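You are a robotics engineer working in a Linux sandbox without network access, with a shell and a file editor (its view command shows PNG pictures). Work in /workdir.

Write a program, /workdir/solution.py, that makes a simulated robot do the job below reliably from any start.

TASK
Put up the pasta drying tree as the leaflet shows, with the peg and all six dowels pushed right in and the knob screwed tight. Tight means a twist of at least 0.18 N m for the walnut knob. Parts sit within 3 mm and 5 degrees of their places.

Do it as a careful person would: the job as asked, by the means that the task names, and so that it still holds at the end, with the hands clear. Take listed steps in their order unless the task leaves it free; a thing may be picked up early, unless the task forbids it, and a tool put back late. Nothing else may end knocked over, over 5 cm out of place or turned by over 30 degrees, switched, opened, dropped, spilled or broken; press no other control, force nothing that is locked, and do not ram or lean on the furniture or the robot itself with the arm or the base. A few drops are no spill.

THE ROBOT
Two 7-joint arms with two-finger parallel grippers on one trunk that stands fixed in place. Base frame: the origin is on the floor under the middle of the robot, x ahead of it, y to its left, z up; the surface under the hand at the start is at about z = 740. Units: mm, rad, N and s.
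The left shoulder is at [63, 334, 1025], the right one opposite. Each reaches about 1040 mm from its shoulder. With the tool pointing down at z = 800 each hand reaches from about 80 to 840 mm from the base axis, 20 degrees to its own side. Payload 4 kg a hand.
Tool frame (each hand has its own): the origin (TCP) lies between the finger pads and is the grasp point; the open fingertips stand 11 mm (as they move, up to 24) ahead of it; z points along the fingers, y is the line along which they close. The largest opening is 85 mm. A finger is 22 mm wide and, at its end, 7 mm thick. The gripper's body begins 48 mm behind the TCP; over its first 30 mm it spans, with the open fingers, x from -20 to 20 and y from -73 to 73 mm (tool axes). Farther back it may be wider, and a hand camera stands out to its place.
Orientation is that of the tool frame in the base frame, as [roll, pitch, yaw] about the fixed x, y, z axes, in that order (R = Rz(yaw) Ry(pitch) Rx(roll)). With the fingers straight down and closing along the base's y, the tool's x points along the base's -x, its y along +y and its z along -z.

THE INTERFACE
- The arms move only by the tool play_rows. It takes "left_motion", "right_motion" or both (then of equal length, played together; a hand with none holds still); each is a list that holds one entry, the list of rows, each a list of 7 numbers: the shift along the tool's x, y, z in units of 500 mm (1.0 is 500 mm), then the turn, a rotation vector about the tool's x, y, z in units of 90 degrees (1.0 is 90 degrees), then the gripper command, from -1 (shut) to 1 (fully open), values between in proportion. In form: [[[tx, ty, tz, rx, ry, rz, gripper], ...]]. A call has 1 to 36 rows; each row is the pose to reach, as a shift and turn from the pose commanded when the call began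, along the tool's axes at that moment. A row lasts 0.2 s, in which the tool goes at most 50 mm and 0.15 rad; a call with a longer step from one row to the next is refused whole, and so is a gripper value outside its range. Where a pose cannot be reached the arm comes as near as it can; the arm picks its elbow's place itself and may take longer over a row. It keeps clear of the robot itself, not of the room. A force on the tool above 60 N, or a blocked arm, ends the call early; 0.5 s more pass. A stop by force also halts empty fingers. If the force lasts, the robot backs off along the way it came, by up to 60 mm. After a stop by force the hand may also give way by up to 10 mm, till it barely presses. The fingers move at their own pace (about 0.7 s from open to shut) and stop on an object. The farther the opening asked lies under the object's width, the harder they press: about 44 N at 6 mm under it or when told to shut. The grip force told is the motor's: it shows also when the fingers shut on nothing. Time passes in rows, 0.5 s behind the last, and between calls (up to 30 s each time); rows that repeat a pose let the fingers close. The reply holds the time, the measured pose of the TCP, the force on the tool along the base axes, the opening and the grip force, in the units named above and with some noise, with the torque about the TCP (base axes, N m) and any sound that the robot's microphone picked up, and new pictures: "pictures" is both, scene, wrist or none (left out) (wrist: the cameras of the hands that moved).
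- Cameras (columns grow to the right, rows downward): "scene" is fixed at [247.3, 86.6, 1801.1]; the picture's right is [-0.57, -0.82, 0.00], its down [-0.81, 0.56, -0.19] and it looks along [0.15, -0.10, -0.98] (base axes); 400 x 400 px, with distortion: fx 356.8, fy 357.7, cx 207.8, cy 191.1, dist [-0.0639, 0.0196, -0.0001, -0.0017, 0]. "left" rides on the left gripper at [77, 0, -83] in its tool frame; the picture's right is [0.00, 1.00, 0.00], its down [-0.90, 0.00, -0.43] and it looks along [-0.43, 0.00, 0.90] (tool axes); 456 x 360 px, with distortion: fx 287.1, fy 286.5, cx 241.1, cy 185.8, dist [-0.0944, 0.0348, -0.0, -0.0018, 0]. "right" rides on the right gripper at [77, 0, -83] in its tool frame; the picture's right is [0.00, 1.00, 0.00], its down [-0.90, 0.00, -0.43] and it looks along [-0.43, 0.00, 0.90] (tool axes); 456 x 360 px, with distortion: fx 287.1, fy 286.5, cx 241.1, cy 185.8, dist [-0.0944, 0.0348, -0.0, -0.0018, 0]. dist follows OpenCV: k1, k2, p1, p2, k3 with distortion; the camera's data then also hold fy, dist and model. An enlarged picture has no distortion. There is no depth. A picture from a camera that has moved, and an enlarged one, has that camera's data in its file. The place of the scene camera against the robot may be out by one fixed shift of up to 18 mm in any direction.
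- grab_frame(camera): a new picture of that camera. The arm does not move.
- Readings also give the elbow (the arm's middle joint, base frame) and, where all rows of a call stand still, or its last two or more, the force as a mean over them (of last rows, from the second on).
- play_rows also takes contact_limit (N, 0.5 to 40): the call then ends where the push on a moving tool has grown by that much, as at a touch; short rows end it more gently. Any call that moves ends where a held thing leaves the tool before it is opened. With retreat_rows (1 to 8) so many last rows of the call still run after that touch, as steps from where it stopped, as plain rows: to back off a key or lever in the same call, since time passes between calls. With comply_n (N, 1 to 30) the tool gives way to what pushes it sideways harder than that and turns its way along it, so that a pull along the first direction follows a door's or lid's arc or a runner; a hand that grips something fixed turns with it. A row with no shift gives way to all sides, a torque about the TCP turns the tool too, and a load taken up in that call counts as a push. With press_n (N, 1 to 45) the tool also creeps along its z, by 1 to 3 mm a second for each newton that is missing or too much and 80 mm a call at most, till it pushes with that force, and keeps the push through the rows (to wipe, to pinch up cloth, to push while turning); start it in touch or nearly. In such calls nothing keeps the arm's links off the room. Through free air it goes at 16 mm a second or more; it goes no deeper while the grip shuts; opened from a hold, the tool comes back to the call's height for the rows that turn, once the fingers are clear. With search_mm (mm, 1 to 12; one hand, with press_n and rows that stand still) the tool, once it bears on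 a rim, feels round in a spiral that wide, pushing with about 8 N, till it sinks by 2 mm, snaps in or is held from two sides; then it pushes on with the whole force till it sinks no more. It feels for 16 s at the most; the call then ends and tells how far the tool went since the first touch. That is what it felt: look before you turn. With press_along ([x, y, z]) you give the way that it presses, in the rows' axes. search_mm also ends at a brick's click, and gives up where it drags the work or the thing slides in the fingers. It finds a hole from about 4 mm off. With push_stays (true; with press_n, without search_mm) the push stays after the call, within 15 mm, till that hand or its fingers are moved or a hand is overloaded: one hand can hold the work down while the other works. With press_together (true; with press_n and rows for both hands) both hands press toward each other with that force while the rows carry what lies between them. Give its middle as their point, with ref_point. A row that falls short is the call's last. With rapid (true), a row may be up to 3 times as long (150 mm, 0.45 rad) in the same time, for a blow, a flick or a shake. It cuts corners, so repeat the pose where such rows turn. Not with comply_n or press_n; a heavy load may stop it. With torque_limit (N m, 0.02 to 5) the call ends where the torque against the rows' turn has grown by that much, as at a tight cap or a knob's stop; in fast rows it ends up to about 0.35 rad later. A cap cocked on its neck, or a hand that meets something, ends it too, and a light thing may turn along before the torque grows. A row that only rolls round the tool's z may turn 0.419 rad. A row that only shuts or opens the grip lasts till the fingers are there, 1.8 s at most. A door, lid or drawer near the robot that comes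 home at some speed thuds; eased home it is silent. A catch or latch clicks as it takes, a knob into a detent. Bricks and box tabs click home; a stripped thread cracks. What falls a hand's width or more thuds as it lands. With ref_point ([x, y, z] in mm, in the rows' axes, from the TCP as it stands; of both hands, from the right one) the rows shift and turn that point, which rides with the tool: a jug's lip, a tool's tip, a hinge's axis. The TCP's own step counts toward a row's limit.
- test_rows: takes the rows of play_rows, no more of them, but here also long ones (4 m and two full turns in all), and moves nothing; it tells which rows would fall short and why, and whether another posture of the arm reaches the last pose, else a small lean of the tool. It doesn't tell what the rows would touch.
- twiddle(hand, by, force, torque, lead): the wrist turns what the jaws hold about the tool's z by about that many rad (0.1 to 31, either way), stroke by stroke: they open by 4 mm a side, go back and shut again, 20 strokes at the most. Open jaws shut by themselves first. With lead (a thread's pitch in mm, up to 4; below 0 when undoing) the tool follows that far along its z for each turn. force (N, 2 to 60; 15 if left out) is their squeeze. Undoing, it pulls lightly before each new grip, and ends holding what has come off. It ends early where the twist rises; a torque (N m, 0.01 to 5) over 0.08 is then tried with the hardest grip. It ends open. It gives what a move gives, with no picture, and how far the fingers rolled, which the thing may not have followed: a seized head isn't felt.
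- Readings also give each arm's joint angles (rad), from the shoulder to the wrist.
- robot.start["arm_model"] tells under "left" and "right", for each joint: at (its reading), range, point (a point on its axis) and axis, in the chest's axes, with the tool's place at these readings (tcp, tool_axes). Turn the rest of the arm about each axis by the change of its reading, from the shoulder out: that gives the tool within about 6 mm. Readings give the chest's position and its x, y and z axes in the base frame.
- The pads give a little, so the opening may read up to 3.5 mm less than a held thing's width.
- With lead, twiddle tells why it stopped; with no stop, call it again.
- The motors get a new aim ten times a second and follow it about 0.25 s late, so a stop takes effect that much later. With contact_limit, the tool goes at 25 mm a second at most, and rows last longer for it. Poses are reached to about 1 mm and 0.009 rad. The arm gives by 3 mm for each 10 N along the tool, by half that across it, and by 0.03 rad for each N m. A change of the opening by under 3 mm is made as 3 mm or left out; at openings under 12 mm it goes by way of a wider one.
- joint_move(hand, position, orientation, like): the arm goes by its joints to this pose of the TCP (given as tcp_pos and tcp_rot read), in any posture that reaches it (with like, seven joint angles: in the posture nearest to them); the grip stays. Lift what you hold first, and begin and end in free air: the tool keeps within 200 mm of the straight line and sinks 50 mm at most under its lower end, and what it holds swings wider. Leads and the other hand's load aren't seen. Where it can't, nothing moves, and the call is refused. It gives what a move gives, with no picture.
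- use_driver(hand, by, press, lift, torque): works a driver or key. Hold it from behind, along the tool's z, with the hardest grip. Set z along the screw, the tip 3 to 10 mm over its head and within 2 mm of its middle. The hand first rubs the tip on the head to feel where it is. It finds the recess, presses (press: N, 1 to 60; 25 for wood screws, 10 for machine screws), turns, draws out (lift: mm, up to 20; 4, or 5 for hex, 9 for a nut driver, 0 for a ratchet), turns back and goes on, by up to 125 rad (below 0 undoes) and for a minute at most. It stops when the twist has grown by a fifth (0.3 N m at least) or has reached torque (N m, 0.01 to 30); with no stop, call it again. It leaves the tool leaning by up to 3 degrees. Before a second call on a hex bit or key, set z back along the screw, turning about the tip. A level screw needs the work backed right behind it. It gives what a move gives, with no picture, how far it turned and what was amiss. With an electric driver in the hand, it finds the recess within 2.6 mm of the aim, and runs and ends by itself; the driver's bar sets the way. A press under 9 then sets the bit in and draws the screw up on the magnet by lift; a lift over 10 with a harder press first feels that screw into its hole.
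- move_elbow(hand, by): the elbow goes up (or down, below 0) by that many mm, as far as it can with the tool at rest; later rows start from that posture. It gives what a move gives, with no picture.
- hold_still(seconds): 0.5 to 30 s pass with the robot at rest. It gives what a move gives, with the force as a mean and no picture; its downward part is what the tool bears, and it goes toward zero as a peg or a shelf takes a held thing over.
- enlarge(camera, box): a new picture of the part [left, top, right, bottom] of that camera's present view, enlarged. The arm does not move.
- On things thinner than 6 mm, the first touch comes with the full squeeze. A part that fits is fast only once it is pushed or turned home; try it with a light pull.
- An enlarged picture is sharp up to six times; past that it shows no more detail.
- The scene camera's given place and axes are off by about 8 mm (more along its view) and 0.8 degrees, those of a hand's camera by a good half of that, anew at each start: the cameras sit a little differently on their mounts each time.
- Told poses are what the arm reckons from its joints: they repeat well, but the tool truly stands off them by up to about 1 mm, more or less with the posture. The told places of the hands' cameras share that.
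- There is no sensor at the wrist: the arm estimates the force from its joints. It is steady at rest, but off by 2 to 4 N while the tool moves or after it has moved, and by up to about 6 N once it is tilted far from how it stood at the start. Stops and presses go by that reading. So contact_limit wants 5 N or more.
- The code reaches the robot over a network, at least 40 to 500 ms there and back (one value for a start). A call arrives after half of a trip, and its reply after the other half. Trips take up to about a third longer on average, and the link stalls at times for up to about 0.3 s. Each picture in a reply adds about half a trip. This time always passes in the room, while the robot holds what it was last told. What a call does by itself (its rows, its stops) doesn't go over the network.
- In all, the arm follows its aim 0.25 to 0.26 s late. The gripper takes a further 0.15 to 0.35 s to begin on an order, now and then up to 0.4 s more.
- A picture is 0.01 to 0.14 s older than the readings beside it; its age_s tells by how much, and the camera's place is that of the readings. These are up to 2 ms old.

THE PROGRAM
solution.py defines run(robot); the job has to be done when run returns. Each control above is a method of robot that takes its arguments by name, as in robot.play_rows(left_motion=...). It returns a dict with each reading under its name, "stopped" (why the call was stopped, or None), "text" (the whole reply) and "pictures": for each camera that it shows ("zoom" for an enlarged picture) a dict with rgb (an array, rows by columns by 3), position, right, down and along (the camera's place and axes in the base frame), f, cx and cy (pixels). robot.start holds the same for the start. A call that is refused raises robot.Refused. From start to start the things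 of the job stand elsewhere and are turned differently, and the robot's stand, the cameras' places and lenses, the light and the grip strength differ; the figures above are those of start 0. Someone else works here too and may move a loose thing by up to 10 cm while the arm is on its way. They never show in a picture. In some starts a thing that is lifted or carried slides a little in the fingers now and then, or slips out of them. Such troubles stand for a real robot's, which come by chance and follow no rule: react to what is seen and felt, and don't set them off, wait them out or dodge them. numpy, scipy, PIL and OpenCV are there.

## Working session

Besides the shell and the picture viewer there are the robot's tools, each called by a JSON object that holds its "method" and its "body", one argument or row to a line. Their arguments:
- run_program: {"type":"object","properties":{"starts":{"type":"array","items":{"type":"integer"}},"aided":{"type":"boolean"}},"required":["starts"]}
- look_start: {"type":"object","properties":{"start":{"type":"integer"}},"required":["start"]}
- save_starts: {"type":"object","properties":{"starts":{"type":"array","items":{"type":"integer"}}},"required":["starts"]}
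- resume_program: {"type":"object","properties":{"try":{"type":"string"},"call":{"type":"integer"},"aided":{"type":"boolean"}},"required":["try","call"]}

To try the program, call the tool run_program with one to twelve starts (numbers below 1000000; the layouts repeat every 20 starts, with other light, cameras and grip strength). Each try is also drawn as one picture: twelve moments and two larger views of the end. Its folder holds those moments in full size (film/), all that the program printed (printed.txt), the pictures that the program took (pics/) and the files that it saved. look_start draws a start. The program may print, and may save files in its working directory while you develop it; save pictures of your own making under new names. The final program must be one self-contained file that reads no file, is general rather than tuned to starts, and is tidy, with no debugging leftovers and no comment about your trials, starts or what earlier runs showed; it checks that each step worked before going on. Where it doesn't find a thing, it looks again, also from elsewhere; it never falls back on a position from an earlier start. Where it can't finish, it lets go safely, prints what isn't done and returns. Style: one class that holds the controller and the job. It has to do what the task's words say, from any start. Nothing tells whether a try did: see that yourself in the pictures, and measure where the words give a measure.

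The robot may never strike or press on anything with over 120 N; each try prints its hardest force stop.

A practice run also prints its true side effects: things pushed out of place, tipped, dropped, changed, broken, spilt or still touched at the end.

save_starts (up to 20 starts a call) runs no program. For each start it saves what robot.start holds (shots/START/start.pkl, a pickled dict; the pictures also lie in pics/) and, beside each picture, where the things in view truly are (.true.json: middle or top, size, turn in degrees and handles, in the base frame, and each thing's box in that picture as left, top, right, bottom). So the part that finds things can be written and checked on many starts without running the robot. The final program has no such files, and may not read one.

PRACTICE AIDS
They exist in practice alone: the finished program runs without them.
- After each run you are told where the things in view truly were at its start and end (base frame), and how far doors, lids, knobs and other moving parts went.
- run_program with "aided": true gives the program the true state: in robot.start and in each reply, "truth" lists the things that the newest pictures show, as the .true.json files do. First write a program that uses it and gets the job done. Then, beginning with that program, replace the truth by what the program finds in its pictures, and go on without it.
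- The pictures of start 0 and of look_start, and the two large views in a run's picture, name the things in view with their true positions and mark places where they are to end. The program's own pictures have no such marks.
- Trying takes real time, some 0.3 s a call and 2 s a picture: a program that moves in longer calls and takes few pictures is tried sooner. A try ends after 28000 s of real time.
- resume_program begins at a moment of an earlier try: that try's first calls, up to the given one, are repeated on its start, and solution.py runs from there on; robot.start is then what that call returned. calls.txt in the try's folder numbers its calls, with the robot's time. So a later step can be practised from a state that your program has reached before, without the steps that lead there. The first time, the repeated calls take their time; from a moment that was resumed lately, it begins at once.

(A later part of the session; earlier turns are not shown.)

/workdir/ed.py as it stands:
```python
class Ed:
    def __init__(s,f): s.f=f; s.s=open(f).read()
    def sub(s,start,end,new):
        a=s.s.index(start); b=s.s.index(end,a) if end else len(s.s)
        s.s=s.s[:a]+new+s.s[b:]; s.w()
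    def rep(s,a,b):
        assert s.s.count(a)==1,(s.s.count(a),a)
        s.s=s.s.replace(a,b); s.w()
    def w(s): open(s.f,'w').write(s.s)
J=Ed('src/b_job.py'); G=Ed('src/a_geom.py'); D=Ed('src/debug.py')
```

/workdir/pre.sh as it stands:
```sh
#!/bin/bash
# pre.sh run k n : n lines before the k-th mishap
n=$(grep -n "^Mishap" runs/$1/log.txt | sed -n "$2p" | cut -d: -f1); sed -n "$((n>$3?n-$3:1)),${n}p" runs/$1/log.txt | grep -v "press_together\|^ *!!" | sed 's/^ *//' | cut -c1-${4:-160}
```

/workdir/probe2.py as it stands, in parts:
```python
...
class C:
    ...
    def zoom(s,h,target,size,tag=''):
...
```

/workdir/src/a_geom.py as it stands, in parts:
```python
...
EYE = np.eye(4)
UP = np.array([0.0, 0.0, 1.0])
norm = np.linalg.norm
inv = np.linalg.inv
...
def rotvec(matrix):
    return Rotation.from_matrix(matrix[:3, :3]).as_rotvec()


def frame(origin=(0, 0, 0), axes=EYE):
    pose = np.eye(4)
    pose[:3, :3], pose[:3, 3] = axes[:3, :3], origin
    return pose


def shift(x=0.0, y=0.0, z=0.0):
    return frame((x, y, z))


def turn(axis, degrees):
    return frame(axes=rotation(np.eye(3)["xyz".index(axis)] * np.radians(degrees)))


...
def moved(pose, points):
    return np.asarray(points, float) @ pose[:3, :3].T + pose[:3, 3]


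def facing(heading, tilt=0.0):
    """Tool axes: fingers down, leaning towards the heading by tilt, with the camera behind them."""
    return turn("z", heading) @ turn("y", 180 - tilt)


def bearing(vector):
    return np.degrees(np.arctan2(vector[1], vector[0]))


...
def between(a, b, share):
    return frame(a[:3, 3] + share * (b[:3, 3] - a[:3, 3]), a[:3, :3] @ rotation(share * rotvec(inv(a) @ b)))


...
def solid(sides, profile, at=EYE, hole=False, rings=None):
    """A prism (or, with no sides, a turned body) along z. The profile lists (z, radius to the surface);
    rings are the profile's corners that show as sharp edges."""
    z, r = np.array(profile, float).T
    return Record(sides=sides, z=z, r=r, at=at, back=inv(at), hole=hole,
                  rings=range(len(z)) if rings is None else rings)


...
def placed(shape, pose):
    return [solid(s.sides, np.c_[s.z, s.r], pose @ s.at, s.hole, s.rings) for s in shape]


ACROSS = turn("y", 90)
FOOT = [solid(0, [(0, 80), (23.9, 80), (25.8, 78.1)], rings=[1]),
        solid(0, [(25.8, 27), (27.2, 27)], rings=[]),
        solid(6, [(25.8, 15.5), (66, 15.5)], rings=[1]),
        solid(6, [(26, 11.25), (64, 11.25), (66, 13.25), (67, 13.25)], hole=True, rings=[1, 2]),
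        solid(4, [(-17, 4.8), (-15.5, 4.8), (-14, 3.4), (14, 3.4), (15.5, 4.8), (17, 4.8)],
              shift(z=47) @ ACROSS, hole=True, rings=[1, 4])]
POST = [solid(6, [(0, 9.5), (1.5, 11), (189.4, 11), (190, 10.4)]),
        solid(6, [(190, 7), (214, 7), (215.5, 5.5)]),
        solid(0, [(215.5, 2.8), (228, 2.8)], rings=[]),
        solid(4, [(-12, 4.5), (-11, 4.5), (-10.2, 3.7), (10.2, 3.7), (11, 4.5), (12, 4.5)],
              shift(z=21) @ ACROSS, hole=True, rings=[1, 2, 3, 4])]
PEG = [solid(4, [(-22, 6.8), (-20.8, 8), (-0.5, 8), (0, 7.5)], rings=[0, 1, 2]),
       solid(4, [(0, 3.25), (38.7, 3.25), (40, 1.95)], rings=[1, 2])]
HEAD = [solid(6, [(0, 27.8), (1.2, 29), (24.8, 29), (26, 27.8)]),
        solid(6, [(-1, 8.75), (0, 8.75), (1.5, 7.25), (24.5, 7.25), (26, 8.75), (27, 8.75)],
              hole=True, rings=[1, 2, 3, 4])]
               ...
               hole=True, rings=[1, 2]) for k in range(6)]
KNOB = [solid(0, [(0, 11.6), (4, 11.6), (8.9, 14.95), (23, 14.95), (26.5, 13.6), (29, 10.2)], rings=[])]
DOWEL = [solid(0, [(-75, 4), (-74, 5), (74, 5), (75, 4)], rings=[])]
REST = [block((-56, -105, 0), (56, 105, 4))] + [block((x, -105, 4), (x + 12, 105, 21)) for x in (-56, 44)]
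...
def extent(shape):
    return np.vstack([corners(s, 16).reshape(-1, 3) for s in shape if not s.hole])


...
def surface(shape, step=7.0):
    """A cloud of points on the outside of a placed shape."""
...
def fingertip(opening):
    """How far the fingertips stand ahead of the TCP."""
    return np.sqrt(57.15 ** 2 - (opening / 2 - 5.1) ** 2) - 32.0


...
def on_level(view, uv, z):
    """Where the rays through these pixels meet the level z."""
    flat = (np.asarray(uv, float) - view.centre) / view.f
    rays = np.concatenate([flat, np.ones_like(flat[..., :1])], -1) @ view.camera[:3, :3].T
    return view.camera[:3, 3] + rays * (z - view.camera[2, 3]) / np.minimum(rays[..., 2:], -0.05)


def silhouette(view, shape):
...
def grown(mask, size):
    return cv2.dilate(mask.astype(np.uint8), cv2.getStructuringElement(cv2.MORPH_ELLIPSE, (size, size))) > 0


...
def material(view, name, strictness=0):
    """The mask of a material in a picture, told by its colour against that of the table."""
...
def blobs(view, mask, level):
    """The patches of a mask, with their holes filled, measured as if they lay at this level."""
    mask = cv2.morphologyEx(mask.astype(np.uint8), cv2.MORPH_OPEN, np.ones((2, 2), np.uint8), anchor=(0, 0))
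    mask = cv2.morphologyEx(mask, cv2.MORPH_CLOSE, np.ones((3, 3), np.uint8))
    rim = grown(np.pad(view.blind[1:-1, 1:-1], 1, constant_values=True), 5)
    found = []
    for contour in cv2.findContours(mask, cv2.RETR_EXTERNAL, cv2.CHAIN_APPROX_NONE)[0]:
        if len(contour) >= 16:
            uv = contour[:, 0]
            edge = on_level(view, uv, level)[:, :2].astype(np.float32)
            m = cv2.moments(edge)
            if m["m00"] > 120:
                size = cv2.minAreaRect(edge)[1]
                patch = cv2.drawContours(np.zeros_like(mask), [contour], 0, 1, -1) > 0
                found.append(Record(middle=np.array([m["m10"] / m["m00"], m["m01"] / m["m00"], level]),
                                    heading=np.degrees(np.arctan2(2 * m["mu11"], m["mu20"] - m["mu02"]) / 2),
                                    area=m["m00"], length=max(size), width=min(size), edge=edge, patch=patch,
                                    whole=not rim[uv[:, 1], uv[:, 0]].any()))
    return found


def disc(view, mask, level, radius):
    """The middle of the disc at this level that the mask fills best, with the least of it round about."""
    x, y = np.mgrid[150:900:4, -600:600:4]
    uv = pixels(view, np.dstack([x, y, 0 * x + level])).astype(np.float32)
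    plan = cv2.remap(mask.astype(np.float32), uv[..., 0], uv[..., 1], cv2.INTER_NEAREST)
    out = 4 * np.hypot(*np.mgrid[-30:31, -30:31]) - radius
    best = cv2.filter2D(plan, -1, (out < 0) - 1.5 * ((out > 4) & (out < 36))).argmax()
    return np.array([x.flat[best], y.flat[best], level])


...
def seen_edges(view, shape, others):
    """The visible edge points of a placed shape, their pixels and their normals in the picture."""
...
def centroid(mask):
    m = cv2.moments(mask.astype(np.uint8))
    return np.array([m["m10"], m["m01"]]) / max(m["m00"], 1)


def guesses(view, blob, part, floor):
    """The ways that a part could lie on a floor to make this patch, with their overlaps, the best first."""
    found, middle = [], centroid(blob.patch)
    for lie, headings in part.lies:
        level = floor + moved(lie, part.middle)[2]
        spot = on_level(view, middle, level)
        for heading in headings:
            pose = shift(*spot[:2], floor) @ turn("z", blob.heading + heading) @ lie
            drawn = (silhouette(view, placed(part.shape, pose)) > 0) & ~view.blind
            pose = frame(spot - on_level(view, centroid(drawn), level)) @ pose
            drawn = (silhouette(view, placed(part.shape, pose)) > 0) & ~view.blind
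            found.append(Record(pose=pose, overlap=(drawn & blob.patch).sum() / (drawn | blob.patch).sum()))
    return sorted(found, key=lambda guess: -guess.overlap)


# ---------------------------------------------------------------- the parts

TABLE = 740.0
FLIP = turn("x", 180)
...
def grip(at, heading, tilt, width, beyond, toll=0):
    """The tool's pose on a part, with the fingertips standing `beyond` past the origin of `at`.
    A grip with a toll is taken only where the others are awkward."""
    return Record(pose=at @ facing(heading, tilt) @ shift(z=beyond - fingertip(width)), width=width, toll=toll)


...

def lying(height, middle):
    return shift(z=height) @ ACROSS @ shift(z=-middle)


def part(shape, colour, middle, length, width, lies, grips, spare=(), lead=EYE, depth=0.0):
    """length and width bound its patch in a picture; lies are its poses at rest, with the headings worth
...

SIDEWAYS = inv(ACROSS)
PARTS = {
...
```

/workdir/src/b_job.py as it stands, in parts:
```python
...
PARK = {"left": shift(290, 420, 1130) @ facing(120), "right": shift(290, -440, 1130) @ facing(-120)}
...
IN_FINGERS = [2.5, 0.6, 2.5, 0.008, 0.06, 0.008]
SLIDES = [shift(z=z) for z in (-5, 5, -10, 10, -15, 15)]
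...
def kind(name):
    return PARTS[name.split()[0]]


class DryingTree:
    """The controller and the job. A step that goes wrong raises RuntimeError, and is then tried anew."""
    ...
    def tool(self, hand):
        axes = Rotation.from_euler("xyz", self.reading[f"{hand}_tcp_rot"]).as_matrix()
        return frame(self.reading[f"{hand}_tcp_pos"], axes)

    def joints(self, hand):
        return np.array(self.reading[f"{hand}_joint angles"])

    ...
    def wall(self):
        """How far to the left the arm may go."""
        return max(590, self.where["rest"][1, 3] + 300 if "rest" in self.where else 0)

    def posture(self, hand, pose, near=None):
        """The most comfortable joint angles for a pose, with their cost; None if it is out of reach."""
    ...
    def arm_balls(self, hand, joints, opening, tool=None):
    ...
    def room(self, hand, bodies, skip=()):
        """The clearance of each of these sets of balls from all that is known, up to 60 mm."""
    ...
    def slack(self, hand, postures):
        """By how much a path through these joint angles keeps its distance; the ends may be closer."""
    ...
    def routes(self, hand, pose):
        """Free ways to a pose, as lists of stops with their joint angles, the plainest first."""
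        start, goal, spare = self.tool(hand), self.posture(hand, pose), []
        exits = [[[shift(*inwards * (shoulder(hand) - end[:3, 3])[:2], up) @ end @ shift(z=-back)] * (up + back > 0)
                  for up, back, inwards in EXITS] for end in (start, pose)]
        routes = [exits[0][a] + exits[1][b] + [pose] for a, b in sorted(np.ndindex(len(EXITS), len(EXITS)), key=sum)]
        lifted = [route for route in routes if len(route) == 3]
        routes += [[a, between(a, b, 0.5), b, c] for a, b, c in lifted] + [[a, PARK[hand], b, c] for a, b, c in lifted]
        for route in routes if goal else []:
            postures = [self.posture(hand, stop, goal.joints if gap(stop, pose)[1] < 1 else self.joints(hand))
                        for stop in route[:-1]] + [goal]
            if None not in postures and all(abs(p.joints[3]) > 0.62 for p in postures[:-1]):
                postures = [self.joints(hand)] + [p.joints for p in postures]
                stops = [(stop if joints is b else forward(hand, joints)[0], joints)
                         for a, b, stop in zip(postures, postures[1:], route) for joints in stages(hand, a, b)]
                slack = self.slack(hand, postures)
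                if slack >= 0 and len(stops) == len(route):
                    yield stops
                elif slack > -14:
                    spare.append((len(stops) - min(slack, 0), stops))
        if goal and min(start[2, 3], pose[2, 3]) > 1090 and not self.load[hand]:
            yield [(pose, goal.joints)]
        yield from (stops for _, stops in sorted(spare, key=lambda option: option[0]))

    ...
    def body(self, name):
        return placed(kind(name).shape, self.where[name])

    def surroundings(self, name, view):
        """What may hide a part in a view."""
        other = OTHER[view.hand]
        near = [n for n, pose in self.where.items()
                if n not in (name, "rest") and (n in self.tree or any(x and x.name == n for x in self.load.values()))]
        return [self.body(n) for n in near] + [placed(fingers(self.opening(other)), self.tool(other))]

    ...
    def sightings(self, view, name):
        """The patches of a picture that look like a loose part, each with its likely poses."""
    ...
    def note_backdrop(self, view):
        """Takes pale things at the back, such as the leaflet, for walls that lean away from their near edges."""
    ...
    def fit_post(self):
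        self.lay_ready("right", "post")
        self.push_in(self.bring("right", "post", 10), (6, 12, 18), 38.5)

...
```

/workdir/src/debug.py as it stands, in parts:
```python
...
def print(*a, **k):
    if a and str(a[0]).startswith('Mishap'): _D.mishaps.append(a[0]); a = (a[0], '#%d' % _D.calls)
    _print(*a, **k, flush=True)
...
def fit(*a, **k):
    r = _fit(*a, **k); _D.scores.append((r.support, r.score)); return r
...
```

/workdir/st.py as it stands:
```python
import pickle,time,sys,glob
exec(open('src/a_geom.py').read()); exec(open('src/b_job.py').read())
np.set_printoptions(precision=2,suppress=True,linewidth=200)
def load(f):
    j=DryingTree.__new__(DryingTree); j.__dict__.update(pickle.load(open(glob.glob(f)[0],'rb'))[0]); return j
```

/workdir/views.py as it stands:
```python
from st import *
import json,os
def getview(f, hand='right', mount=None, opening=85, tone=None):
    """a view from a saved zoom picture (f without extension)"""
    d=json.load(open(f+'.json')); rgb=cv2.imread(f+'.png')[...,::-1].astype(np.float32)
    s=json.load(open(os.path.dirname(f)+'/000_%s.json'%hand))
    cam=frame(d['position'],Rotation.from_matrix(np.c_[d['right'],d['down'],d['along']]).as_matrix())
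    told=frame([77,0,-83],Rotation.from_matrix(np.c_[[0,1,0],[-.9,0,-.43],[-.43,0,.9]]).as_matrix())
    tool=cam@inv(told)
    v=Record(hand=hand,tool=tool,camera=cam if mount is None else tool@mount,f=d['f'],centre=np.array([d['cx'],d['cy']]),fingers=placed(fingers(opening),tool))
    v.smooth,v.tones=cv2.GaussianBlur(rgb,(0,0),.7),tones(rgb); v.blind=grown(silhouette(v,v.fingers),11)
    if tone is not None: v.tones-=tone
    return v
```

View /workdir/view/a.png

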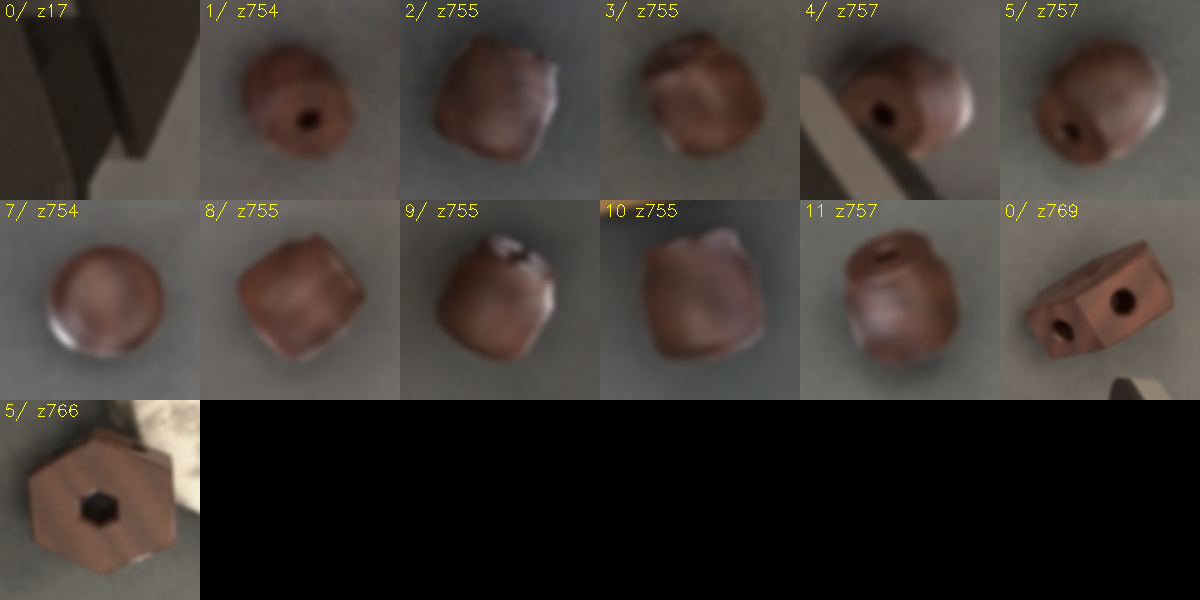

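```bash
cd /workdir && cat > p.py <<'EOF'
from ed import *
G.rep('''(29, 10.2)], rings=[])]''','''(29, 10.2)], rings=[0]),
        solid(0, [(-1, 3), (0, 3), (12, 3)], hole=True, rings=[1])]''')
G.rep('''                                    area=m["m00"], length=max(size), width=min(size), edge=edge, patch=patch,
''','''                                    length=max(size), width=min(size), uv=uv, edge=edge, patch=patch,
''')
G.rep('''def disc(view''','''def strands(view, mask, level):
    """The patches of a mask, where those of dowels that touch or cross are told apart."""
    found = []
    for blob in blobs(view, mask, level):
        if blob.width < 16 or not 130 < blob.length < 400:
            found.append(blob)
            continue
        first, last = np.nonzero(np.triu(abs(cdist(blob.edge, blob.edge) - 150) < 9))
        lines = np.linspace(blob.uv[first], blob.uv[last], 40).round().astype(int)
        radius = 5 * view.f / moved(inv(view.camera), blob.middle)[2]
        depth = np.minimum(cv2.distanceTransform((mask & blob.patch).astype(np.uint8), cv2.DIST_L2, 5), radius)
        while len(first):
            values = depth[lines[..., 1], lines[..., 0]] / radius
            best = values.mean(0).argmax()
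            if values[:, best].mean() < 0.55:
                break
            patch = cv2.line(np.zeros(mask.shape, np.uint8), *lines[[1, -2], best].tolist(), 1, round(2 * radius))
            found += blobs(view, patch, level)
            depth[patch > 0] = 0
    return found


def disc(view''')
G.sub('def guesses(','# ---------------------------------------------------------------- the parts','''def guesses(view, blob, part, lies, floor):
    """The ways that a part could lie on a floor to make this patch, with their overlaps, the best first."""
    found, middle = [], centroid(blob.patch)
    for lie, headings in lies:
        level = floor + moved(lie, part.middle)[2]
        spot = on_level(view, middle, level)
        for heading in headings:
            pose = shift(*spot[:2], floor) @ turn("z", blob.heading + heading) @ lie
            drawn = (silhouette(view, placed(part.shape, pose)) > 0) & ~view.blind
            pose = frame(spot - on_level(view, centroid(drawn), level)) @ pose
            drawn = (silhouette(view, placed(part.shape, pose)) > 0) & ~view.blind
            found.append(Record(pose=pose, overlap=(drawn & blob.patch).sum() / (drawn | blob.patch).sum()))
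    return sorted(found, key=lambda guess: -guess.overlap)


''')
G.sub('def lying(','SIDEWAYS =','''def part(shape, colour, middle, length, width, pitches, headings, grips=(), spare=(), lead=EYE, depth=0.0):
    """length and width bound its patch in a picture. It rests at the first of the pitches, or at any of them
    after a fall; headings are those worth trying. grips suit its joint, spare ones only move it. lead is the
    frame of the end that goes in first, and depth how far it goes in."""
    cloud = surface(shape, 5.0)
    skin = cloud[np.unique((cloud // 14).astype(int), axis=0, return_index=True)[1]]
    turns = [turn("y", pitch) @ turn("z", roll) @ shift(z=-middle) for pitch, roll in pitches]
    lies = [shift(z=-moved(t, extent(shape))[:, 2].min()) @ t for t in turns]
    return Record(shape=shape, colour=colour, middle=np.array([0, 0, middle]), length=length, width=width,
                  lies=lies, headings=headings, grips=grips, spare=[*grips, *spare], lead=lead, depth=depth,
                  cloud=cKDTree(cloud), skin=skin)


''')
EOF
echo; sed -n '/^def extent/,/^def spaced/p' src/a_geom.py
```

```text
def extent(shape):
    return np.vstack([corners(s, 16).reshape(-1, 3) for s in shape if not s.hole])


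def spaced(starts, ends, step):
```

```bash
cd /workdir && python3 - <<'EOF'
s=open('p.py').read()
a=s.index("G.sub('def guesses(")
s=s[:a]+r'''
G.sub('def guesses(','# ---------------------------------------------------------------- the parts',"""def guesses(view, blob, part, lies, floor):
    \"\"\"The ways that a part could lie on a floor to make this patch, with their overlaps, the best first.\"\"\"
    found, middle = [], centroid(blob.patch)
    for lie in lies:
        level = floor + moved(lie, part.middle)[2]
        spot = on_level(view, middle, level)
        for heading in part.headings:
            pose = shift(*spot[:2], floor) @ turn("z", blob.heading + heading) @ lie
            drawn = (silhouette(view, placed(part.shape, pose)) > 0) & ~view.blind
            pose = frame(spot - on_level(view, centroid(drawn), level)) @ pose
            drawn = (silhouette(view, placed(part.shape, pose)) > 0) & ~view.blind
            found.append(Record(pose=pose, overlap=(drawn & blob.patch).sum() / (drawn | blob.patch).sum()))
    return sorted(found, key=lambda guess: -guess.overlap)


""")
G.sub('def lying(',None,"""def part(shape, colour, middle, length, width, lies, headings, grips=(), spare=(), lead=EYE, depth=0.0):
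    \"\"\"length and width bound its patch in a picture. lies are the pitches and rolls at which it comes to rest:
    the first is the usual one, the others follow a fall; headings are those worth trying. grips suit its joint,
    spare ones only move it. lead is the frame of the end that goes in first, and depth how far it goes in.\"\"\"
    cloud = surface(shape, 5.0)
    skin = cloud[np.unique((cloud // 14).astype(int), axis=0, return_index=True)[1]]
    lies = [turn("y", pitch) @ turn("z", roll) @ shift(z=-middle) for pitch, roll in lies]
    return Record(shape=shape, colour=colour, middle=np.array([0, 0, middle]), length=length, width=width,
                  lies=[shift(z=-moved(lie, extent(shape))[:, 2].min()) @ lie for lie in lies], headings=headings,
                  grips=grips, spare=[*grips, *spare], lead=lead, depth=depth, cloud=cKDTree(cloud), skin=skin)


SIDEWAYS = inv(ACROSS)
EITHER_WAY, ANY_WAY = (0, 180), range(0, 360, 25)
PARTS = {
    "foot": part(FOOT, "marble", 26, (145, 195), (135, 185), [(0, 0)], [0],
                 [grip(s @ shift(z=44), 90, 0, 31, 0) for s in SIXTHS]),
    "post": part(POST, "beech", 114, (185, 260), (16, 45), [(90, 0), (82, 0), (98, 0)], EITHER_WAY,
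                 [grip(s @ shift(z=95) @ SIDEWAYS, 0, tilt, 25.4, 2.4, toll)
                  for s in SIXTHS for tilt, toll in ((-45, 0), (-33, 2))],
                 [grip(s @ shift(z=z) @ SIDEWAYS, heading, tilt, 25.4, 4, abs(z - 105) / 20)
                  for s in SIXTHS for z in (105, 55, 155) for heading in EITHER_WAY for tilt in (0, -25)], FLIP, 40),
    "peg": part(PEG, "walnut", 9, (40, 85), (12, 36), [(90, 0), (65, 0), (115, 0)], EITHER_WAY,
                [grip(SIDEWAYS @ shift(-11, 0, -1), 0, 30, 16, 0)],
                [grip(SIDEWAYS @ shift(x=-9), heading, tilt, 16, beyond)
                 for heading in EITHER_WAY for tilt, beyond in ((0, 5), (-25, 1.5), (25, 1.5))], shift(z=40), 40),
    "head": part(HEAD, "walnut", 13, (58, 100), (50, 85), [(0, 0), (90, 0), (22, 0), (22, 20), (22, 40)], ANY_WAY,
                 [grip(s @ shift(z=6), 90, 0, 58, 0) for s in SIXTHS],
                 [grip(s @ flip @ shift(z=z), heading, tilt, width, 3.5, toll) for s in SIXTHS
                  for flip, z in ((EYE, 13), (FLIP, -13)) for heading, tilt, width, toll in
                  ((90, -30, 58, 1), (0, 0, 67, 3), (0, -45, 67, 3), (0, 45, 67, 3))], FLIP, 25.5),
    "knob": part(KNOB, "walnut", 14, (25, 55), (22, 42), [(0, 0), (90, 0), (135, 0), (180, 0)], ANY_WAY,
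                 [grip(s @ shift(z=6), 0, 0, 30, 0) for s in SIXTHS],
                 [grip(s @ shift(z=15), 0, tilt, 30, 5.5, 1) for s in SIXTHS for tilt in range(-165, 181, 15)],
                 FLIP, 12),
    "dowel": part(DOWEL, "beech", 0, (130, 175), (5, 19), [(90, 0), (82, 0), (98, 0)], [0],
                  [grip(SIDEWAYS @ shift(x=-x), 180, -tilt, 10, beyond, toll)
                   for x, tilt, beyond, toll in ((19, 40, 8.5, 0), (21, 35, 8.5, 0), (21, 28, -1, 5))],
                  [grip(SIDEWAYS @ shift(x=x), 0, tilt, 10, beyond, abs(x) / 30)
                   for x in (0, -35, 35, -66, 66) for tilt, beyond in ((0, 3.5), (-28, -1))], shift(z=75), 19),
    "rest": part(REST, "wood", 10, (190, 245), (105, 185), [(0, 0)], [90]),
}
""")
J.sub('    def sightings(self, view, name):','    def note_backdrop(',"""    def sightings(self, view, name):
        \"\"\"The patches of a picture that look like a loose part, each with its likely poses.\"\"\"
        part, found, fallen = kind(name), [], self.fallen(name)
        patches = strands if fallen and part is kind("dowel") else blobs
        rest = material(view, "wood") & (part is kind("dowel") or fallen)
        ground = material(view, "table") | material(view, "marble") | view.blind | rest
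        tree = silhouette(view, [s for n in self.tree[1:] if name != "foot" for s in self.body(n)])
        for strictness in (0, 1, -1):
            for blob in patches(view, material(view, part.colour, strictness), TABLE + 16):
                if (blob.whole and part.length[0] < blob.length < part.length[1]
                        and part.width[0] * (0.5 if fallen else 1) < blob.width < part.width[1]
                        and self.backdrop.query(blob.middle)[0] > 25 and tree[blob.patch].mean() < 0.3
                        and all((blob.patch & other.patch).sum() < 0.4 * blob.patch.sum() for other in found)):
                    around = grown(blob.patch, 15) & ~grown(blob.patch, 7)
                    blob.guesses = guesses(view, blob, part, part.lies if fallen else part.lies[:1],
                                           TABLE + 16 * (rest[around].mean() > 0.15))
                    if ground[around].mean() > 0.6 and blob.guesses[0].overlap > 0.5:
                        found.append(blob)
        return sorted(found, key=lambda blob: -blob.guesses[0].overlap)

    def fallen(self, name):
        \"\"\"Whether a mishap may have left parts of this kind lying anyhow.\"\"\"
        return name.split()[0] in self.upset

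    def settle(self, name, views, blob):
        \"\"\"The pose of the part behind a patch in the first of these views, however it has come to rest.\"\"\"
        part, found = kind(name), []
        for floor in (0, 10, 20, 28):
            for guess in guesses(views[0], blob, part, part.lies, TABLE + floor)[:9]:
                drawn = [(view, (silhouette(view, placed(part.shape, guess.pose)) > 0) & ~view.blind) for view in views]
                found.append((np.mean(np.concatenate([material(v, part.colour, -1)[d] for v, d in drawn])), guess.pose))
        fits = []
        for _, start in sorted(found, key=lambda option: -option[0])[:14]:
            roll = 0.15 if name == "head" else 0.001
            swing = 6 / max(part.length[0], 30)
            fits.append(fit(part.shape, views, start, [3, 3, 3, swing, swing, roll], start @ frame(part.middle),
                            self.surroundings(name, views[0])))
        best = max(fits, key=lambda result: result.support)
        return fit(part.shape, views, best.pose, [1, 1, 1, swing / 3, swing / 3, roll / 3], best.pose @ frame(part.middle))

""")
J.rep("""        self.pending = None

    # ------------------------------------------------------------ readings""","""        self.pending = None
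        self.upset = set()

    # ------------------------------------------------------------ readings""")
'''
open('p.py','w').write(s)
EOF
python3 p.py && cat > t8.py <<'EOF'
from st import *
import sys
from multiprocessing import Pool
def one(f):
    a,b,truth,where=pickle.load(open(f,'rb')); n=f.split('snap_')[1][:-4].rstrip('012')
    j=DryingTree.__new__(DryingTree); j.where={}; j.tree=[]; j.upset={n}; j.backdrop=cKDTree([[2000,0,0]]); j.surroundings=lambda *a:[]
    T=[t for t in truth if n in t['name'] and 'rest' not in t['name']]; out=[]; t0=time.time()
    im=cv2.resize(a.smooth[...,::-1].clip(0,255).astype(np.uint8),None,fx=2,fy=2,interpolation=cv2.INTER_CUBIC)
    for blob in j.sightings(a,n):
        r=j.settle(n,[a,b],blob); m=moved(r.pose,kind(n).middle)
        t=min(T,key=lambda t:norm(t['centre']-m)) if T else None
        out.append('%.2f d%s p%.0f'%(r.score,(m-t['centre']).round().astype(int).tolist() if t else m.round(),np.degrees(np.arccos(r.pose[2,2]))))
        for u in seen_edges(a,placed(kind(n).shape,r.pose),[])[1]: cv2.circle(im,tuple(((u*2+.5)*16).astype(int)),14,(0,255,0),-1,cv2.LINE_AA,4)
    cv2.imwrite(f[:-4]+'_o.png',im)
    return f.split('start')[1][:-4].replace('/snap_',' '),'%.0fs'%(time.time()-t0),len(out),'/',len(T),' | '.join(out)
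fs=sorted(glob.glob('runs/030_start*/snap_%s*.pkl'%sys.argv[1]),key=lambda f:(int(f.split('start')[1].split('/')[0]),f))
with Pool(4) as p:
    for r in p.imap(one,fs): print(*r,flush=True)
EOF
nproc; OMP_NUM_THREADS=1 python3 t8.py dowel
```

```text
2
1 dowel0 6s 5 / 6 0.88 d[0, -1, 1] p90 | 0.96 d[0, -1, 1] p89 | 0.95 d[0, -1, 1] p89 | 0.91 d[0, -1, 0] p89 | 0.91 d[0, -1, 1] p89
1 dowel1 6s 5 / 6 0.86 d[0, -1, 1] p90 | 0.96 d[-1, -2, 1] p89 | 0.86 d[0, -1, 2] p90 | 0.85 d[0, -1, 1] p90 | 0.96 d[0, -1, 1] p89
1 dowel2 6s 5 / 6 0.96 d[0, -1, 0] p90 | 0.94 d[0, -1, 0] p90 | 0.96 d[-1, -1, 0] p89 | 0.96 d[0, -1, 0] p90 | 0.85 d[-1, -1, -1] p90
2 dowel0 4s 4 / 6 0.95 d[0, -1, 0] p90 | 0.94 d[0, 0, 0] p90 | 0.70 d[-4, 2, 1] p91 | 0.60 d[-4, 2, 1] p90
2 dowel1 5s 4 / 6 0.96 d[0, 0, 0] p89 | 0.93 d[0, 0, 0] p89 | 0.82 d[1, 0, 1] p90 | 0.93 d[1, 0, 0] p89
2 dowel2 4s 3 / 6 0.95 d[0, 0, 0] p89 | 0.66 d[-4, 2, 1] p90 | 0.59 d[-5, 2, 1] p90
3 dowel0 4s 4 / 6 0.91 d[0, 0, 0] p90 | 0.94 d[0, 0, 0] p90 | 0.90 d[0, 0, 0] p89 | 0.91 d[0, -1, 0] p89
3 dowel1 4s 4 / 6 0.90 d[0, 0, 0] p90 | 0.95 d[0, 0, 0] p90 | 0.92 d[0, 0, 0] p90 | 0.89 d[0, 0, -1] p90
3 dowel2 5s 4 / 6 0.95 d[0, 0, 0] p90 | 0.93 d[0, 0, 0] p90 | 0.90 d[0, 0, 0] p90 | 0.90 d[0, 0, -1] p90
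4 dowel0 4s 5 / 6 0.93 d[0, 1, -1] p90 | 0.91 d[0, 0, 0] p90 | 0.83 d[1, 1, 0] p90 | 0.90 d[1, 0, 0] p90 | 0.55 d[-6, -1, -2] p89
4 dowel1 5s 4 / 6 0.92 d[0, 1, 0] p90 | 0.89 d[0, 0, 0] p89 | 0.83 d[0, 0, 0] p90 | 0.91 d[0, 0, 0] p89
4 dowel2 4s 4 / 6 0.89 d[0, 0, 1] p90 | 0.89 d[0, 0, 1] p90 | 0.80 d[1, -1, 2] p90 | 0.89 d[0, -1, 1] p89
5 dowel0 4s 3 / 6 0.93 d[0, 0, 0] p90 | 0.90 d[0, 0, 0] p90 | 0.93 d[0, -1, 0] p88
5 dowel1 4s 3 / 6 0.93 d[0, 0, 1] p91 | 0.91 d[0, -1, 1] p91 | 0.89 d[1, 0, 1] p88
5 dowel2 3s 3 / 6 0.96 d[0, -1, 0] p88 | 0.95 d[0, 0, 0] p90 | 0.92 d[0, -1, 0] p88
7 dowel0 6s 5 / 6 0.90 d[1, 0, 2] p90 | 0.95 d[0, -1, 1] p89 | 0.83 d[1, 1, 1] p89 | 0.94 d[1, 0, 2] p89 | 0.95 d[1, -1, 1] p89
7 dowel1 5s 4 / 6 0.96 d[0, 0, 0] p90 | 0.94 d[1, 0, 0] p89 | 0.92 d[0, 0, 0] p90 | 0.96 d[0, 0, 0] p90
7 dowel2 5s 4 / 6 0.90 d[0, 0, 2] p89 | 0.88 d[0, 0, 2] p89 | 0.95 d[0, 0, 1] p89 | 0.94 d[0, -1, 2] p89
8 dowel0 6s 5 / 6 0.94 d[0, -1, -1] p89 | 0.82 d[1, -1, 3] p95 | 0.67 d[-1, -2, 3] p90 | 0.73 d[0, -1, 3] p90 | 0.69 d[-1, -1, 3] p90
9 dowel0 5s 4 / 6 0.89 d[1, 0, 1] p90 | 0.95 d[0, -1, 1] p90 | 0.93 d[0, -1, 0] p90 | 0.54 d[-7, 0, 0] p90
9 dowel1 5s 4 / 6 0.93 d[0, 0, 0] p90 | 0.94 d[0, -1, 0] p90 | 0.96 d[0, -1, 0] p90 | 0.92 d[0, 0, 0] p90
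9 dowel2 4s 4 / 6 0.93 d[0, -1, 0] p90 | 0.95 d[1, 0, 0] p90 | 0.94 d[1, 0, 0] p90 | 0.52 d[-7, 0, -1] p90
10 dowel0 5s 5 / 6 0.94 d[0, 0, 0] p90 | 0.96 d[1, 0, 0] p89 | 0.93 d[1, 0, 0] p89 | 0.77 d[1, -1, 0] p89 | 0.87 d[0, -1, 1] p87
```

```bash
cd /workdir && python3 mont.py 3 1 runs/030_start8/snap_dowel0_o.png runs/030_start5/snap_dowel1_o.png runs/030_start2/snap_dowel2_o.png runs/030_start7/snap_dowel2_o.png runs/030_start10/snap_dowel0_o.png runs/030_start9/snap_dowel2_o.png; cat mont.py;  OMP_NUM_THREADS=1 python3 t8.py knob;  OMP_NUM_THREADS=1 python3 t8.py head; OMP_NUM_THREADS=1 python3 t8.py p
```

```text
import cv2,glob,sys,numpy as np,os
def mont(files,out='view/a.png',cols=4,scale=1.0):
    ims=[]
    for f in files:
        i=cv2.imread(f) if isinstance(f,str) else f
        i=cv2.resize(i,(int(456*scale),int(360*scale)),interpolation=cv2.INTER_CUBIC if scale>1 else cv2.INTER_AREA)
        if isinstance(f,str): cv2.putText(i,os.path.basename(f)[:-4],(3,14),0,0.5,(0,255,255),1)
        ims.append(i)
    while len(ims)%cols: ims.append(np.zeros_like(ims[0]))
    cv2.imwrite(out,np.vstack([np.hstack(ims[r:r+cols]) for r in range(0,len(ims),cols)]))
if __name__=='__main__':
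    mont(sys.argv[3:],cols=int(sys.argv[1]),scale=float(sys.argv[2]))
0 knob 0s 0 / 1 
1 knob 2s 1 / 1 0.69 d[0, -1, -1] p4
2 knob 2s 1 / 1 0.67 d[0, 1, -1] p89
3 knob 2s 1 / 1 0.62 d[-1, -1, -1] p89
4 knob 0s 0 / 1 
5 knob 2s 1 / 1 0.70 d[0, 0, 0] p130
7 knob 1s 1 / 1 0.67 d[0, 0, 8] p177
8 knob 2s 1 / 1 0.73 d[-1, 0, 0] p91
9 knob 2s 1 / 1 0.61 d[0, 1, 1] p173
10 knob 2s 1 / 1 0.78 d[1, 0, -1] p92
11 knob 1s 1 / 1 0.73 d[-1, 0, -1] p134
0 head 4s 1 / 1 0.73 d[-1, -1, 0] p90
1 head 5s 1 / 1 0.58 d[-1, 0, -3] p3
2 head 5s 1 / 1 0.68 d[0, 1, 0] p0
3 head 3s 1 / 1 0.58 d[0, 1, 0] p1
4 head 5s 1 / 1 0.56 d[0, 1, 0] p1
5 head 5s 1 / 1 0.64 d[-1, 0, 0] p30
7 head 0s 0 / 1 
8 head 4s 1 / 1 0.71 d[-1, 0, 0] p2
9 head 4s 1 / 1 0.69 d[1, 1, 1] p1
10 head 3s 1 / 1 0.69 d[-1, 0, 2] p1
11 head 2s 1 / 1 0.67 d[-1, 0, 0] p0
0 peg 2s 1 / 1 0.75 d[-1, -2, 0] p90
0 post 4s 1 / 1 0.63 d[1, -1, 6] p93
1 peg 0s 0 / 1 
2 peg 1s 1 / 1 0.38 d[111, -159, 35] p118
3 peg 2s 1 / 1 0.78 d[-1, 1, 1] p90
3 post 5s 1 / 1 0.77 d[0, 0, 1] p90
4 peg 2s 1 / 1 0.65 d[-1, -1, 0] p91
4 post 5s 1 / 1 0.78 d[0, -1, 0] p90
7 peg 0s 0 / 1 
8 peg 2s 1 / 1 0.81 d[-1, 0, 0] p90
8 post 4s 1 / 1 0.93 d[1, 0, 0] p90
9 peg 2s 1 / 1 0.78 d[0, 1, -1] p89
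9 post 3s 1 / 1 0.86 d[1, 1, 0] p90
10 peg 2s 1 / 1 0.80 d[1, 1, 1] p89
11 peg 1s 1 / 1 0.79 d[0, 0, 1] p89
```

View /workdir/view/a.png

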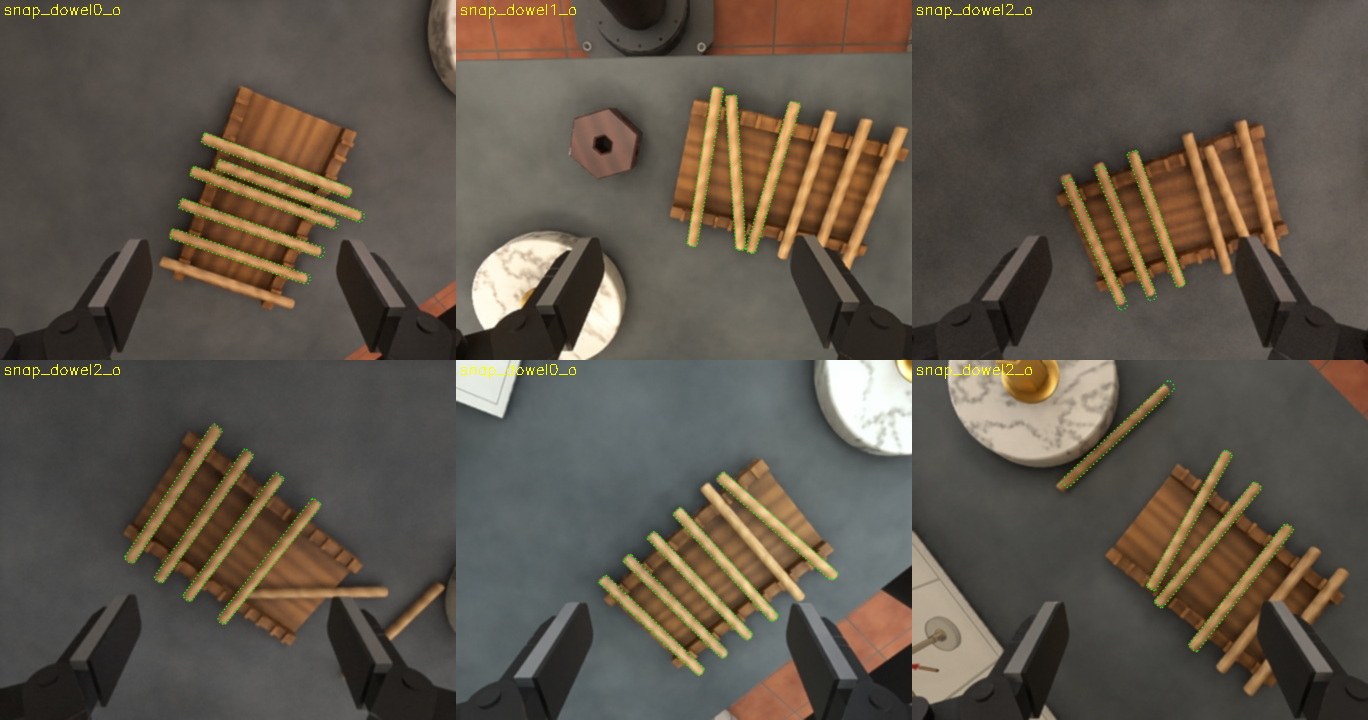

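```bash
cd /workdir && echo "--- 9"; ./pre.sh 025_start9 1 34 150; echo "--- 11"; grep -n "^Mishap" runs/025_start11/log.txt; ./pre.sh 025_start11 3 16 170;  ./pre.sh 025_start11 4 12 250; echo "--- 15"; grep "^Mishap" runs/025_start15/log.txt
```

```text
--- 9
> pick(right, post, .., ..) #67
#68 r play [290.0, -440.2, 1130.0] F[-0.7, 0.2, -0.6] T[0.07, -0.28, 0.07] op 46.7/0 
> travel(right, [ 615.8 -261.   826.7]) #68
fit #71 post False score 0.08 at [ 615.9 -264.2  751. ] moved [0. 0. 0.] rot [-0. -0.  0.]
> search(right, .., ..) #71
#72 r play [615.8, -260.8, 826.8] F[-1.1, 0.8, 0.4] T[-0.01, -0.16, -0.03] op 85.1/0 
> travel(right, [ 540. -170. 1110.]) #72
seen #75 {'post': [660.0, -221.0, 751.0]}
#76 r play [540.1, -170.0, 1109.7] F[0.6, -1.1, -2.3] T[0.35, -0.15, 0.28] op 45.2/0 
> travel(right, [ 659.7 -217.3  826.7]) #76
fit #79 post True score 0.93 at [ 657.8 -231.7  751.3] moved [ -1.5 -11.1   0.3] rot [ 0.   0.  -0.2]
#80 r play [658.1, -228.8, 812.3] F[0.3, 2.1, 0.0] T[-0.14, -0.06, 0.28] op 45.2/0 
#81 r play [657.6, -227.9, 766.1] F[0.6, 1.3, -0.8] T[0.09, -0.07, 0.29] op 45.2/0 {'contact_limit': 8.0}
fit #83 post True score 0.92 at [ 657.7 -232.   751.5] moved [-0.1 -0.3  0.2] rot [-0.  0. -0.]
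#84 r play [658.1, -229.1, 767.6] F[0.4, 2.2, 0.0] T[-0.08, -0.13, 0.32] op 45.2/0 
#85 r play [658.0, -229.1, 767.5] F[0.2, 2.2, 0.0] T[-0.07, -0.14, 0.29] op 25.3/33 
#86 r play [658.0, -228.8, 797.3] F[-0.6, 1.1, -1.9] T[0.05, -0.2, 0.34] op 25.3/33 
> travel(right, [492.5  20.4 942.1]) #86
> push_in(.., (6, 12, 18), 38.5) #89
> line_up(..) #89
#90 r play [493.2, 20.1, 927.6] F[-1.1, 0.5, -0.2] T[0.09, -0.29, 0.24] op 25.3/33 
fit #92 post True score 0.55 at [488.3  30.7 933.5] moved [ 1.4 -2.9  3.3] rot [0.6 0.3 0.6]
fit #92 foot True score 0.93 at [486.1  35.2 766.4] moved [0.2 0.1 0.4] rot [ 0.  0. -0.]
#93 r play [490.0, 24.5, 924.1] F[-1.2, 0.9, 0.2] T[-0.05, -0.28, 0.18] op 25.3/32 
fit #95 post True score 0.59 at [486.   34.5 930.1] moved [-0.1  0.2  0. ] rot [0.5 0.2 0.3]
fit #95 foot True score 0.93 at [486.   35.  766.3] moved [-0.1 -0.1 -0.1] rot [-0.  0. -0.]
#96 r play [490.3, 25.2, 924.9] F[0.0, 0.0, 0.2] T[-0.13, -0.26, 0.23] op 25.3/32 
#97 r play [490.4, 25.9, 913.8] F[0.7, 1.7, 0.3] T[0.23, -0.2, 0.39] op 25.3/33 {'contact_limit': 10.0} stopped in row 7 (right hand): TOUCH
#98 r play [490.3, 25.3, 913.9] F[1.7, 1.8, 5.9] T[0.24, -0.18, 0.35] op 25.3/33 {'press_n': 6.0}
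fit #100 post True score 0.59 at [486.2  35.1 919.3] moved [ 0.4 -1.8 -0.5] rot [-0.8 -0.2  0.3]
fit #100 foot True score 0.93 at [485.9  35.2 766.6] moved [-0.1  0.1  0.3] rot [-0.  -0.   0.1]
depth post 1.2
Mishap: the post does not go in. #100
--- 11
133:Mishap: the head has slid in the fingers. #129
140:Mishap: the head has left the fingers. #130
642:Mishap: the dowel 4 does not go into its hole. #530
662:Mishap: the left hand finds no free way. #541
670:Mishap: the left hand finds no free way. #542
#519 l play [490.2, 313.5, 774.1] F[-0.8, 0.0, -0.6] T[0.05, 0.18, 0.22] op 29.6/0 {'contact_limit': 8.0}
fit #521 dowel 4 True score 0.87 at [463.8 297.7 760.5] moved [ 0.   0.4 -0.3] rot [ 0.  -0.  -0.1]
#522 l play [490.4, 313.6, 774.4] F[-0.7, 0.1, -0.4] T[0.05, 0.18, 0.22] op 9.6/36 
#523 l play [490.1, 313.4, 804.3] F[-1.6, 0.9, -2.4] T[-0.21, 0.06, 0.06] op 9.6/36 
> travel(left, [457.1 114.2 983.8]) #523
> line_up(..) #524
#525 l play [462.1, 99.9, 983.9] F[-2.0, 1.3, 0.0] T[0.1, -0.33, 0.24] op 9.6/36 
fit #527 dowel 4 True score 0.92 at [470.9  70.8 970.3] moved [0.5 0.7 0.3] rot [-0.  -0.   0.2]
fit #527 head True score 0.89 at [502.6 -37.1 969.4] moved [ 0.  -0.2 -0.1] rot [-0.2 -0.   0.1]
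#528 l play [461.6, 99.1, 982.7] F[-1.2, 2.1, 0.2] T[0.06, -0.17, 0.12] op 9.6/36 
#529 l play [463.9, 88.6, 982.9] F[-1.8, 3.9, -1.1] T[-0.33, -0.13, 0.15] op 9.6/36 {'contact_limit': 6.0} stopped in row 8 (left hand): TOUCH
squeeze 7 span 188.1 L [464.7  88.7 982.9] R [520.2 -91.  979.6] FL [-3.9  9.3 -0.2] FR [-0.1 -5.   0. ]
depth dowel 4 3.0
Mishap: the dowel 4 does not go into its hole. #530
> put_down(left, [463.8 297.7 760.5], 75) #535
> travel(left, [489.8 313.6 849.1]) #535
#537 l play [489.4, 313.4, 836.4] F[0.1, 0.3, 1.5] T[0.03, -0.07, 0.22] op 9.6/36 
#538 l play [490.4, 313.7, 775.5] F[-3.0, -0.3, 5.6] T[-0.13, 0.29, 0.16] op 9.6/36 {'contact_limit': 10.0}
> let_go(left) #538
#539 l play [490.4, 313.7, 775.6] F[-1.8, 0.3, -0.3] T[-0.03, 0.08, 0.18] op 25.5/0 
#540 l play [512.3, 327.4, 810.9] F[-1.2, 1.0, 0.9] T[-0.2, -0.15, 0.27] op 25.5/0 
#541 l play [511.5, 327.0, 1060.3] F[-1.5, 1.4, -0.8] T[-0.33, -0.08, 0.13] op 25.5/0 
> travel(left, [ 290.  420. 1130.]) #541
Mishap: the left hand finds no free way. #541
--- 15
Mishap: the foot is not where it was. #113
Mishap: the head is not where it was. #306
Mishap: the head is not where it was. #349
Mishap: the head is not where it was. #403
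Mishap: the head is not where it was. #457
```

```bash
cd /workdir && sed -n 655,672p runs/025_start11/log.txt | cut -c1-330; cat > t9.py <<'EOF'
from st import *
j=load('runs/025_start11/state_*_end.pkl'); j.upset=set()
print(j.joints('left'),j.tool('left')[:3,2],j.reading['left_elbow'])
print([ (np.round(j.slack('left',[j.joints('left')]+[q for _,q in r]),1),len(r)) for r in islice(j.routes('left',PARK['left']),20)])
print(j.posture('left',j.tool('left')),j.posture('left',PARK['left']))
print(j.room('left',[j.arm_balls('left',j.joints('left'),25)]), j.wall())
EOF
python3 t9.py
```

```text
        #539 l play [490.4, 313.7, 775.6] F[-1.8, 0.3, -0.3] T[-0.03, 0.08, 0.18] op 25.5/0 
        #540 l play [512.3, 327.4, 810.9] F[-1.2, 1.0, 0.9] T[-0.2, -0.15, 0.27] op 25.5/0 
    #541 l play [511.5, 327.0, 1060.3] F[-1.5, 1.4, -0.8] T[-0.33, -0.08, 0.13] op 25.5/0 
    > travel(left, [ 290.  420. 1130.]) #541
      !! the left hand finds no free way
    !! the left hand finds no free way
  !! the left hand finds no free way
Mishap: the left hand finds no free way. #541
> take_stock() #541
  > free_hands() #541
    #542 l play [509.8, 327.3, 1072.7] F[-0.3, 1.1, 0.1] T[-0.25, 0.03, 0.08] op 25.5/0 
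    > travel(left, [ 290.  420. 1130.]) #542
      !! the left hand finds no free way
    !! the left hand finds no free way
  !! the left hand finds no free way
Mishap: the left hand finds no free way. #542
> take_stock() #542
  > free_hands() #542
[-0.42  0.83 -0.75  0.83  0.12  2.05  2.37] [-0.45 -0.31 -0.84] [337.9, 462.1, 1312.1]
[]
None namespace(joints=array([-2.32,  0.3 , -2.32,  1.74,  0.22,  1.61,  1.03]), cost=np.float64(0.03703178229061798))
[60.] 590
```

```bash
cd /workdir && cat > p.py <<'EOF'
from ed import *
J.rep('''        routes += [[a, between(a, b, 0.5), b, c] for a, b, c in lifted] + [[a, PARK[hand], b, c] for a, b, c in lifted]
''','''        routes += [[a, between(a, b, 0.5), b, c] for a, b, c in lifted] + [[a, PARK[hand], b, c] for a, b, c in lifted]
        upright = frame(start[:3, 3] + 30 * UP) @ facing(bearing(-start[:3, 0]))
        routes += [[upright, *last, pose] for last in exits[1]]
''')
EOF
python3 p.py; python3 t9.py; cat >> views.py <<'EOF'
def piccall(run, call):
    calls=[int(l.split()[0]) for l in open(run+'/calls.txt') if 'enlarge' in l]
    return sorted(glob.glob(run+'/pics/*zoom.png'),key=lambda f:int(os.path.basename(f).split('_')[0]))[calls.index(call)][:-4]
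EOF
cat > t10.py <<'EOF'
from views import *
j=load('runs/025_start9/state_*fit_post.pkl'); j.upset=set()
v=getview(piccall('runs/025_start9',92),'right',j.mount['right'],25.3)
hold=kind('post').grips[0]
best=None
start=v.tool@inv(hold.pose); print(moved(start,[0,0,114]))
pivot=v.tool@shift(z=fingertip(25.4)-10)
out=[]
for sp,starts in ((IN_FINGERS,[start]),(4*np.array(IN_FINGERS),[start@s for s in [EYE,*SLIDES]])):
    for s in starts:
        r=fit(POST,[v],s,sp,pivot); e=inv(pivot)@r.pose@inv(start)@pivot; print(round(r.score,2),round(r.support),e[:3,3],np.degrees(rotvec(e))); out.append(r)
ims=[]
for r in (out[0],max(out,key=lambda r:r.support)):
    im=cv2.resize(v.smooth[...,::-1].clip(0,255).astype(np.uint8),None,fx=2,fy=2,interpolation=cv2.INTER_CUBIC)
    for u in seen_edges(v,placed(POST,r.pose),[])[1]: cv2.circle(im,tuple(((u*2+.5)*16).astype(int)),18,(0,255,0),-1,cv2.LINE_AA,4)
    ims.append(im[:,200:720])
cv2.imwrite('view/a.png',np.hstack(ims))
EOF
python3 t10.py
```

```text
[-0.42  0.83 -0.75  0.83  0.12  2.05  2.37] [-0.45 -0.31 -0.84] [337.9, 462.1, 1312.1]
[(np.float64(27.4), 2), (np.float64(31.1), 3), (np.float64(38.0), 3)]
None namespace(joints=array([-2.32,  0.3 , -2.32,  1.74,  0.22,  1.61,  1.03]), cost=np.float64(0.03703178229061798))
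[60.] 590
[485.87  34.76 931.54]
0.56 51 [-0.28 -0.    0.71] [-0.1   0.87 -0.27]
0.83 140 [-0.15 -0.47  0.19] [-2.83  0.73 -2.93]
0.83 141 [-0.14 -0.47  0.2 ] [-2.84  0.72 -2.94]
0.84 142 [-0.15 -0.48  0.19] [-2.85  0.73 -2.94]
0.49 75 [ 9.63 -0.5  11.11] [-2.9   1.84 -2.96]
0.84 142 [-0.15 -0.48  0.18] [-2.85  0.74 -2.94]
0.47 78 [ 9.83 -0.5  11.1 ] [-2.92  1.63 -2.98]
0.83 142 [-0.14 -0.48  0.12] [-2.84  0.73 -2.93]
```

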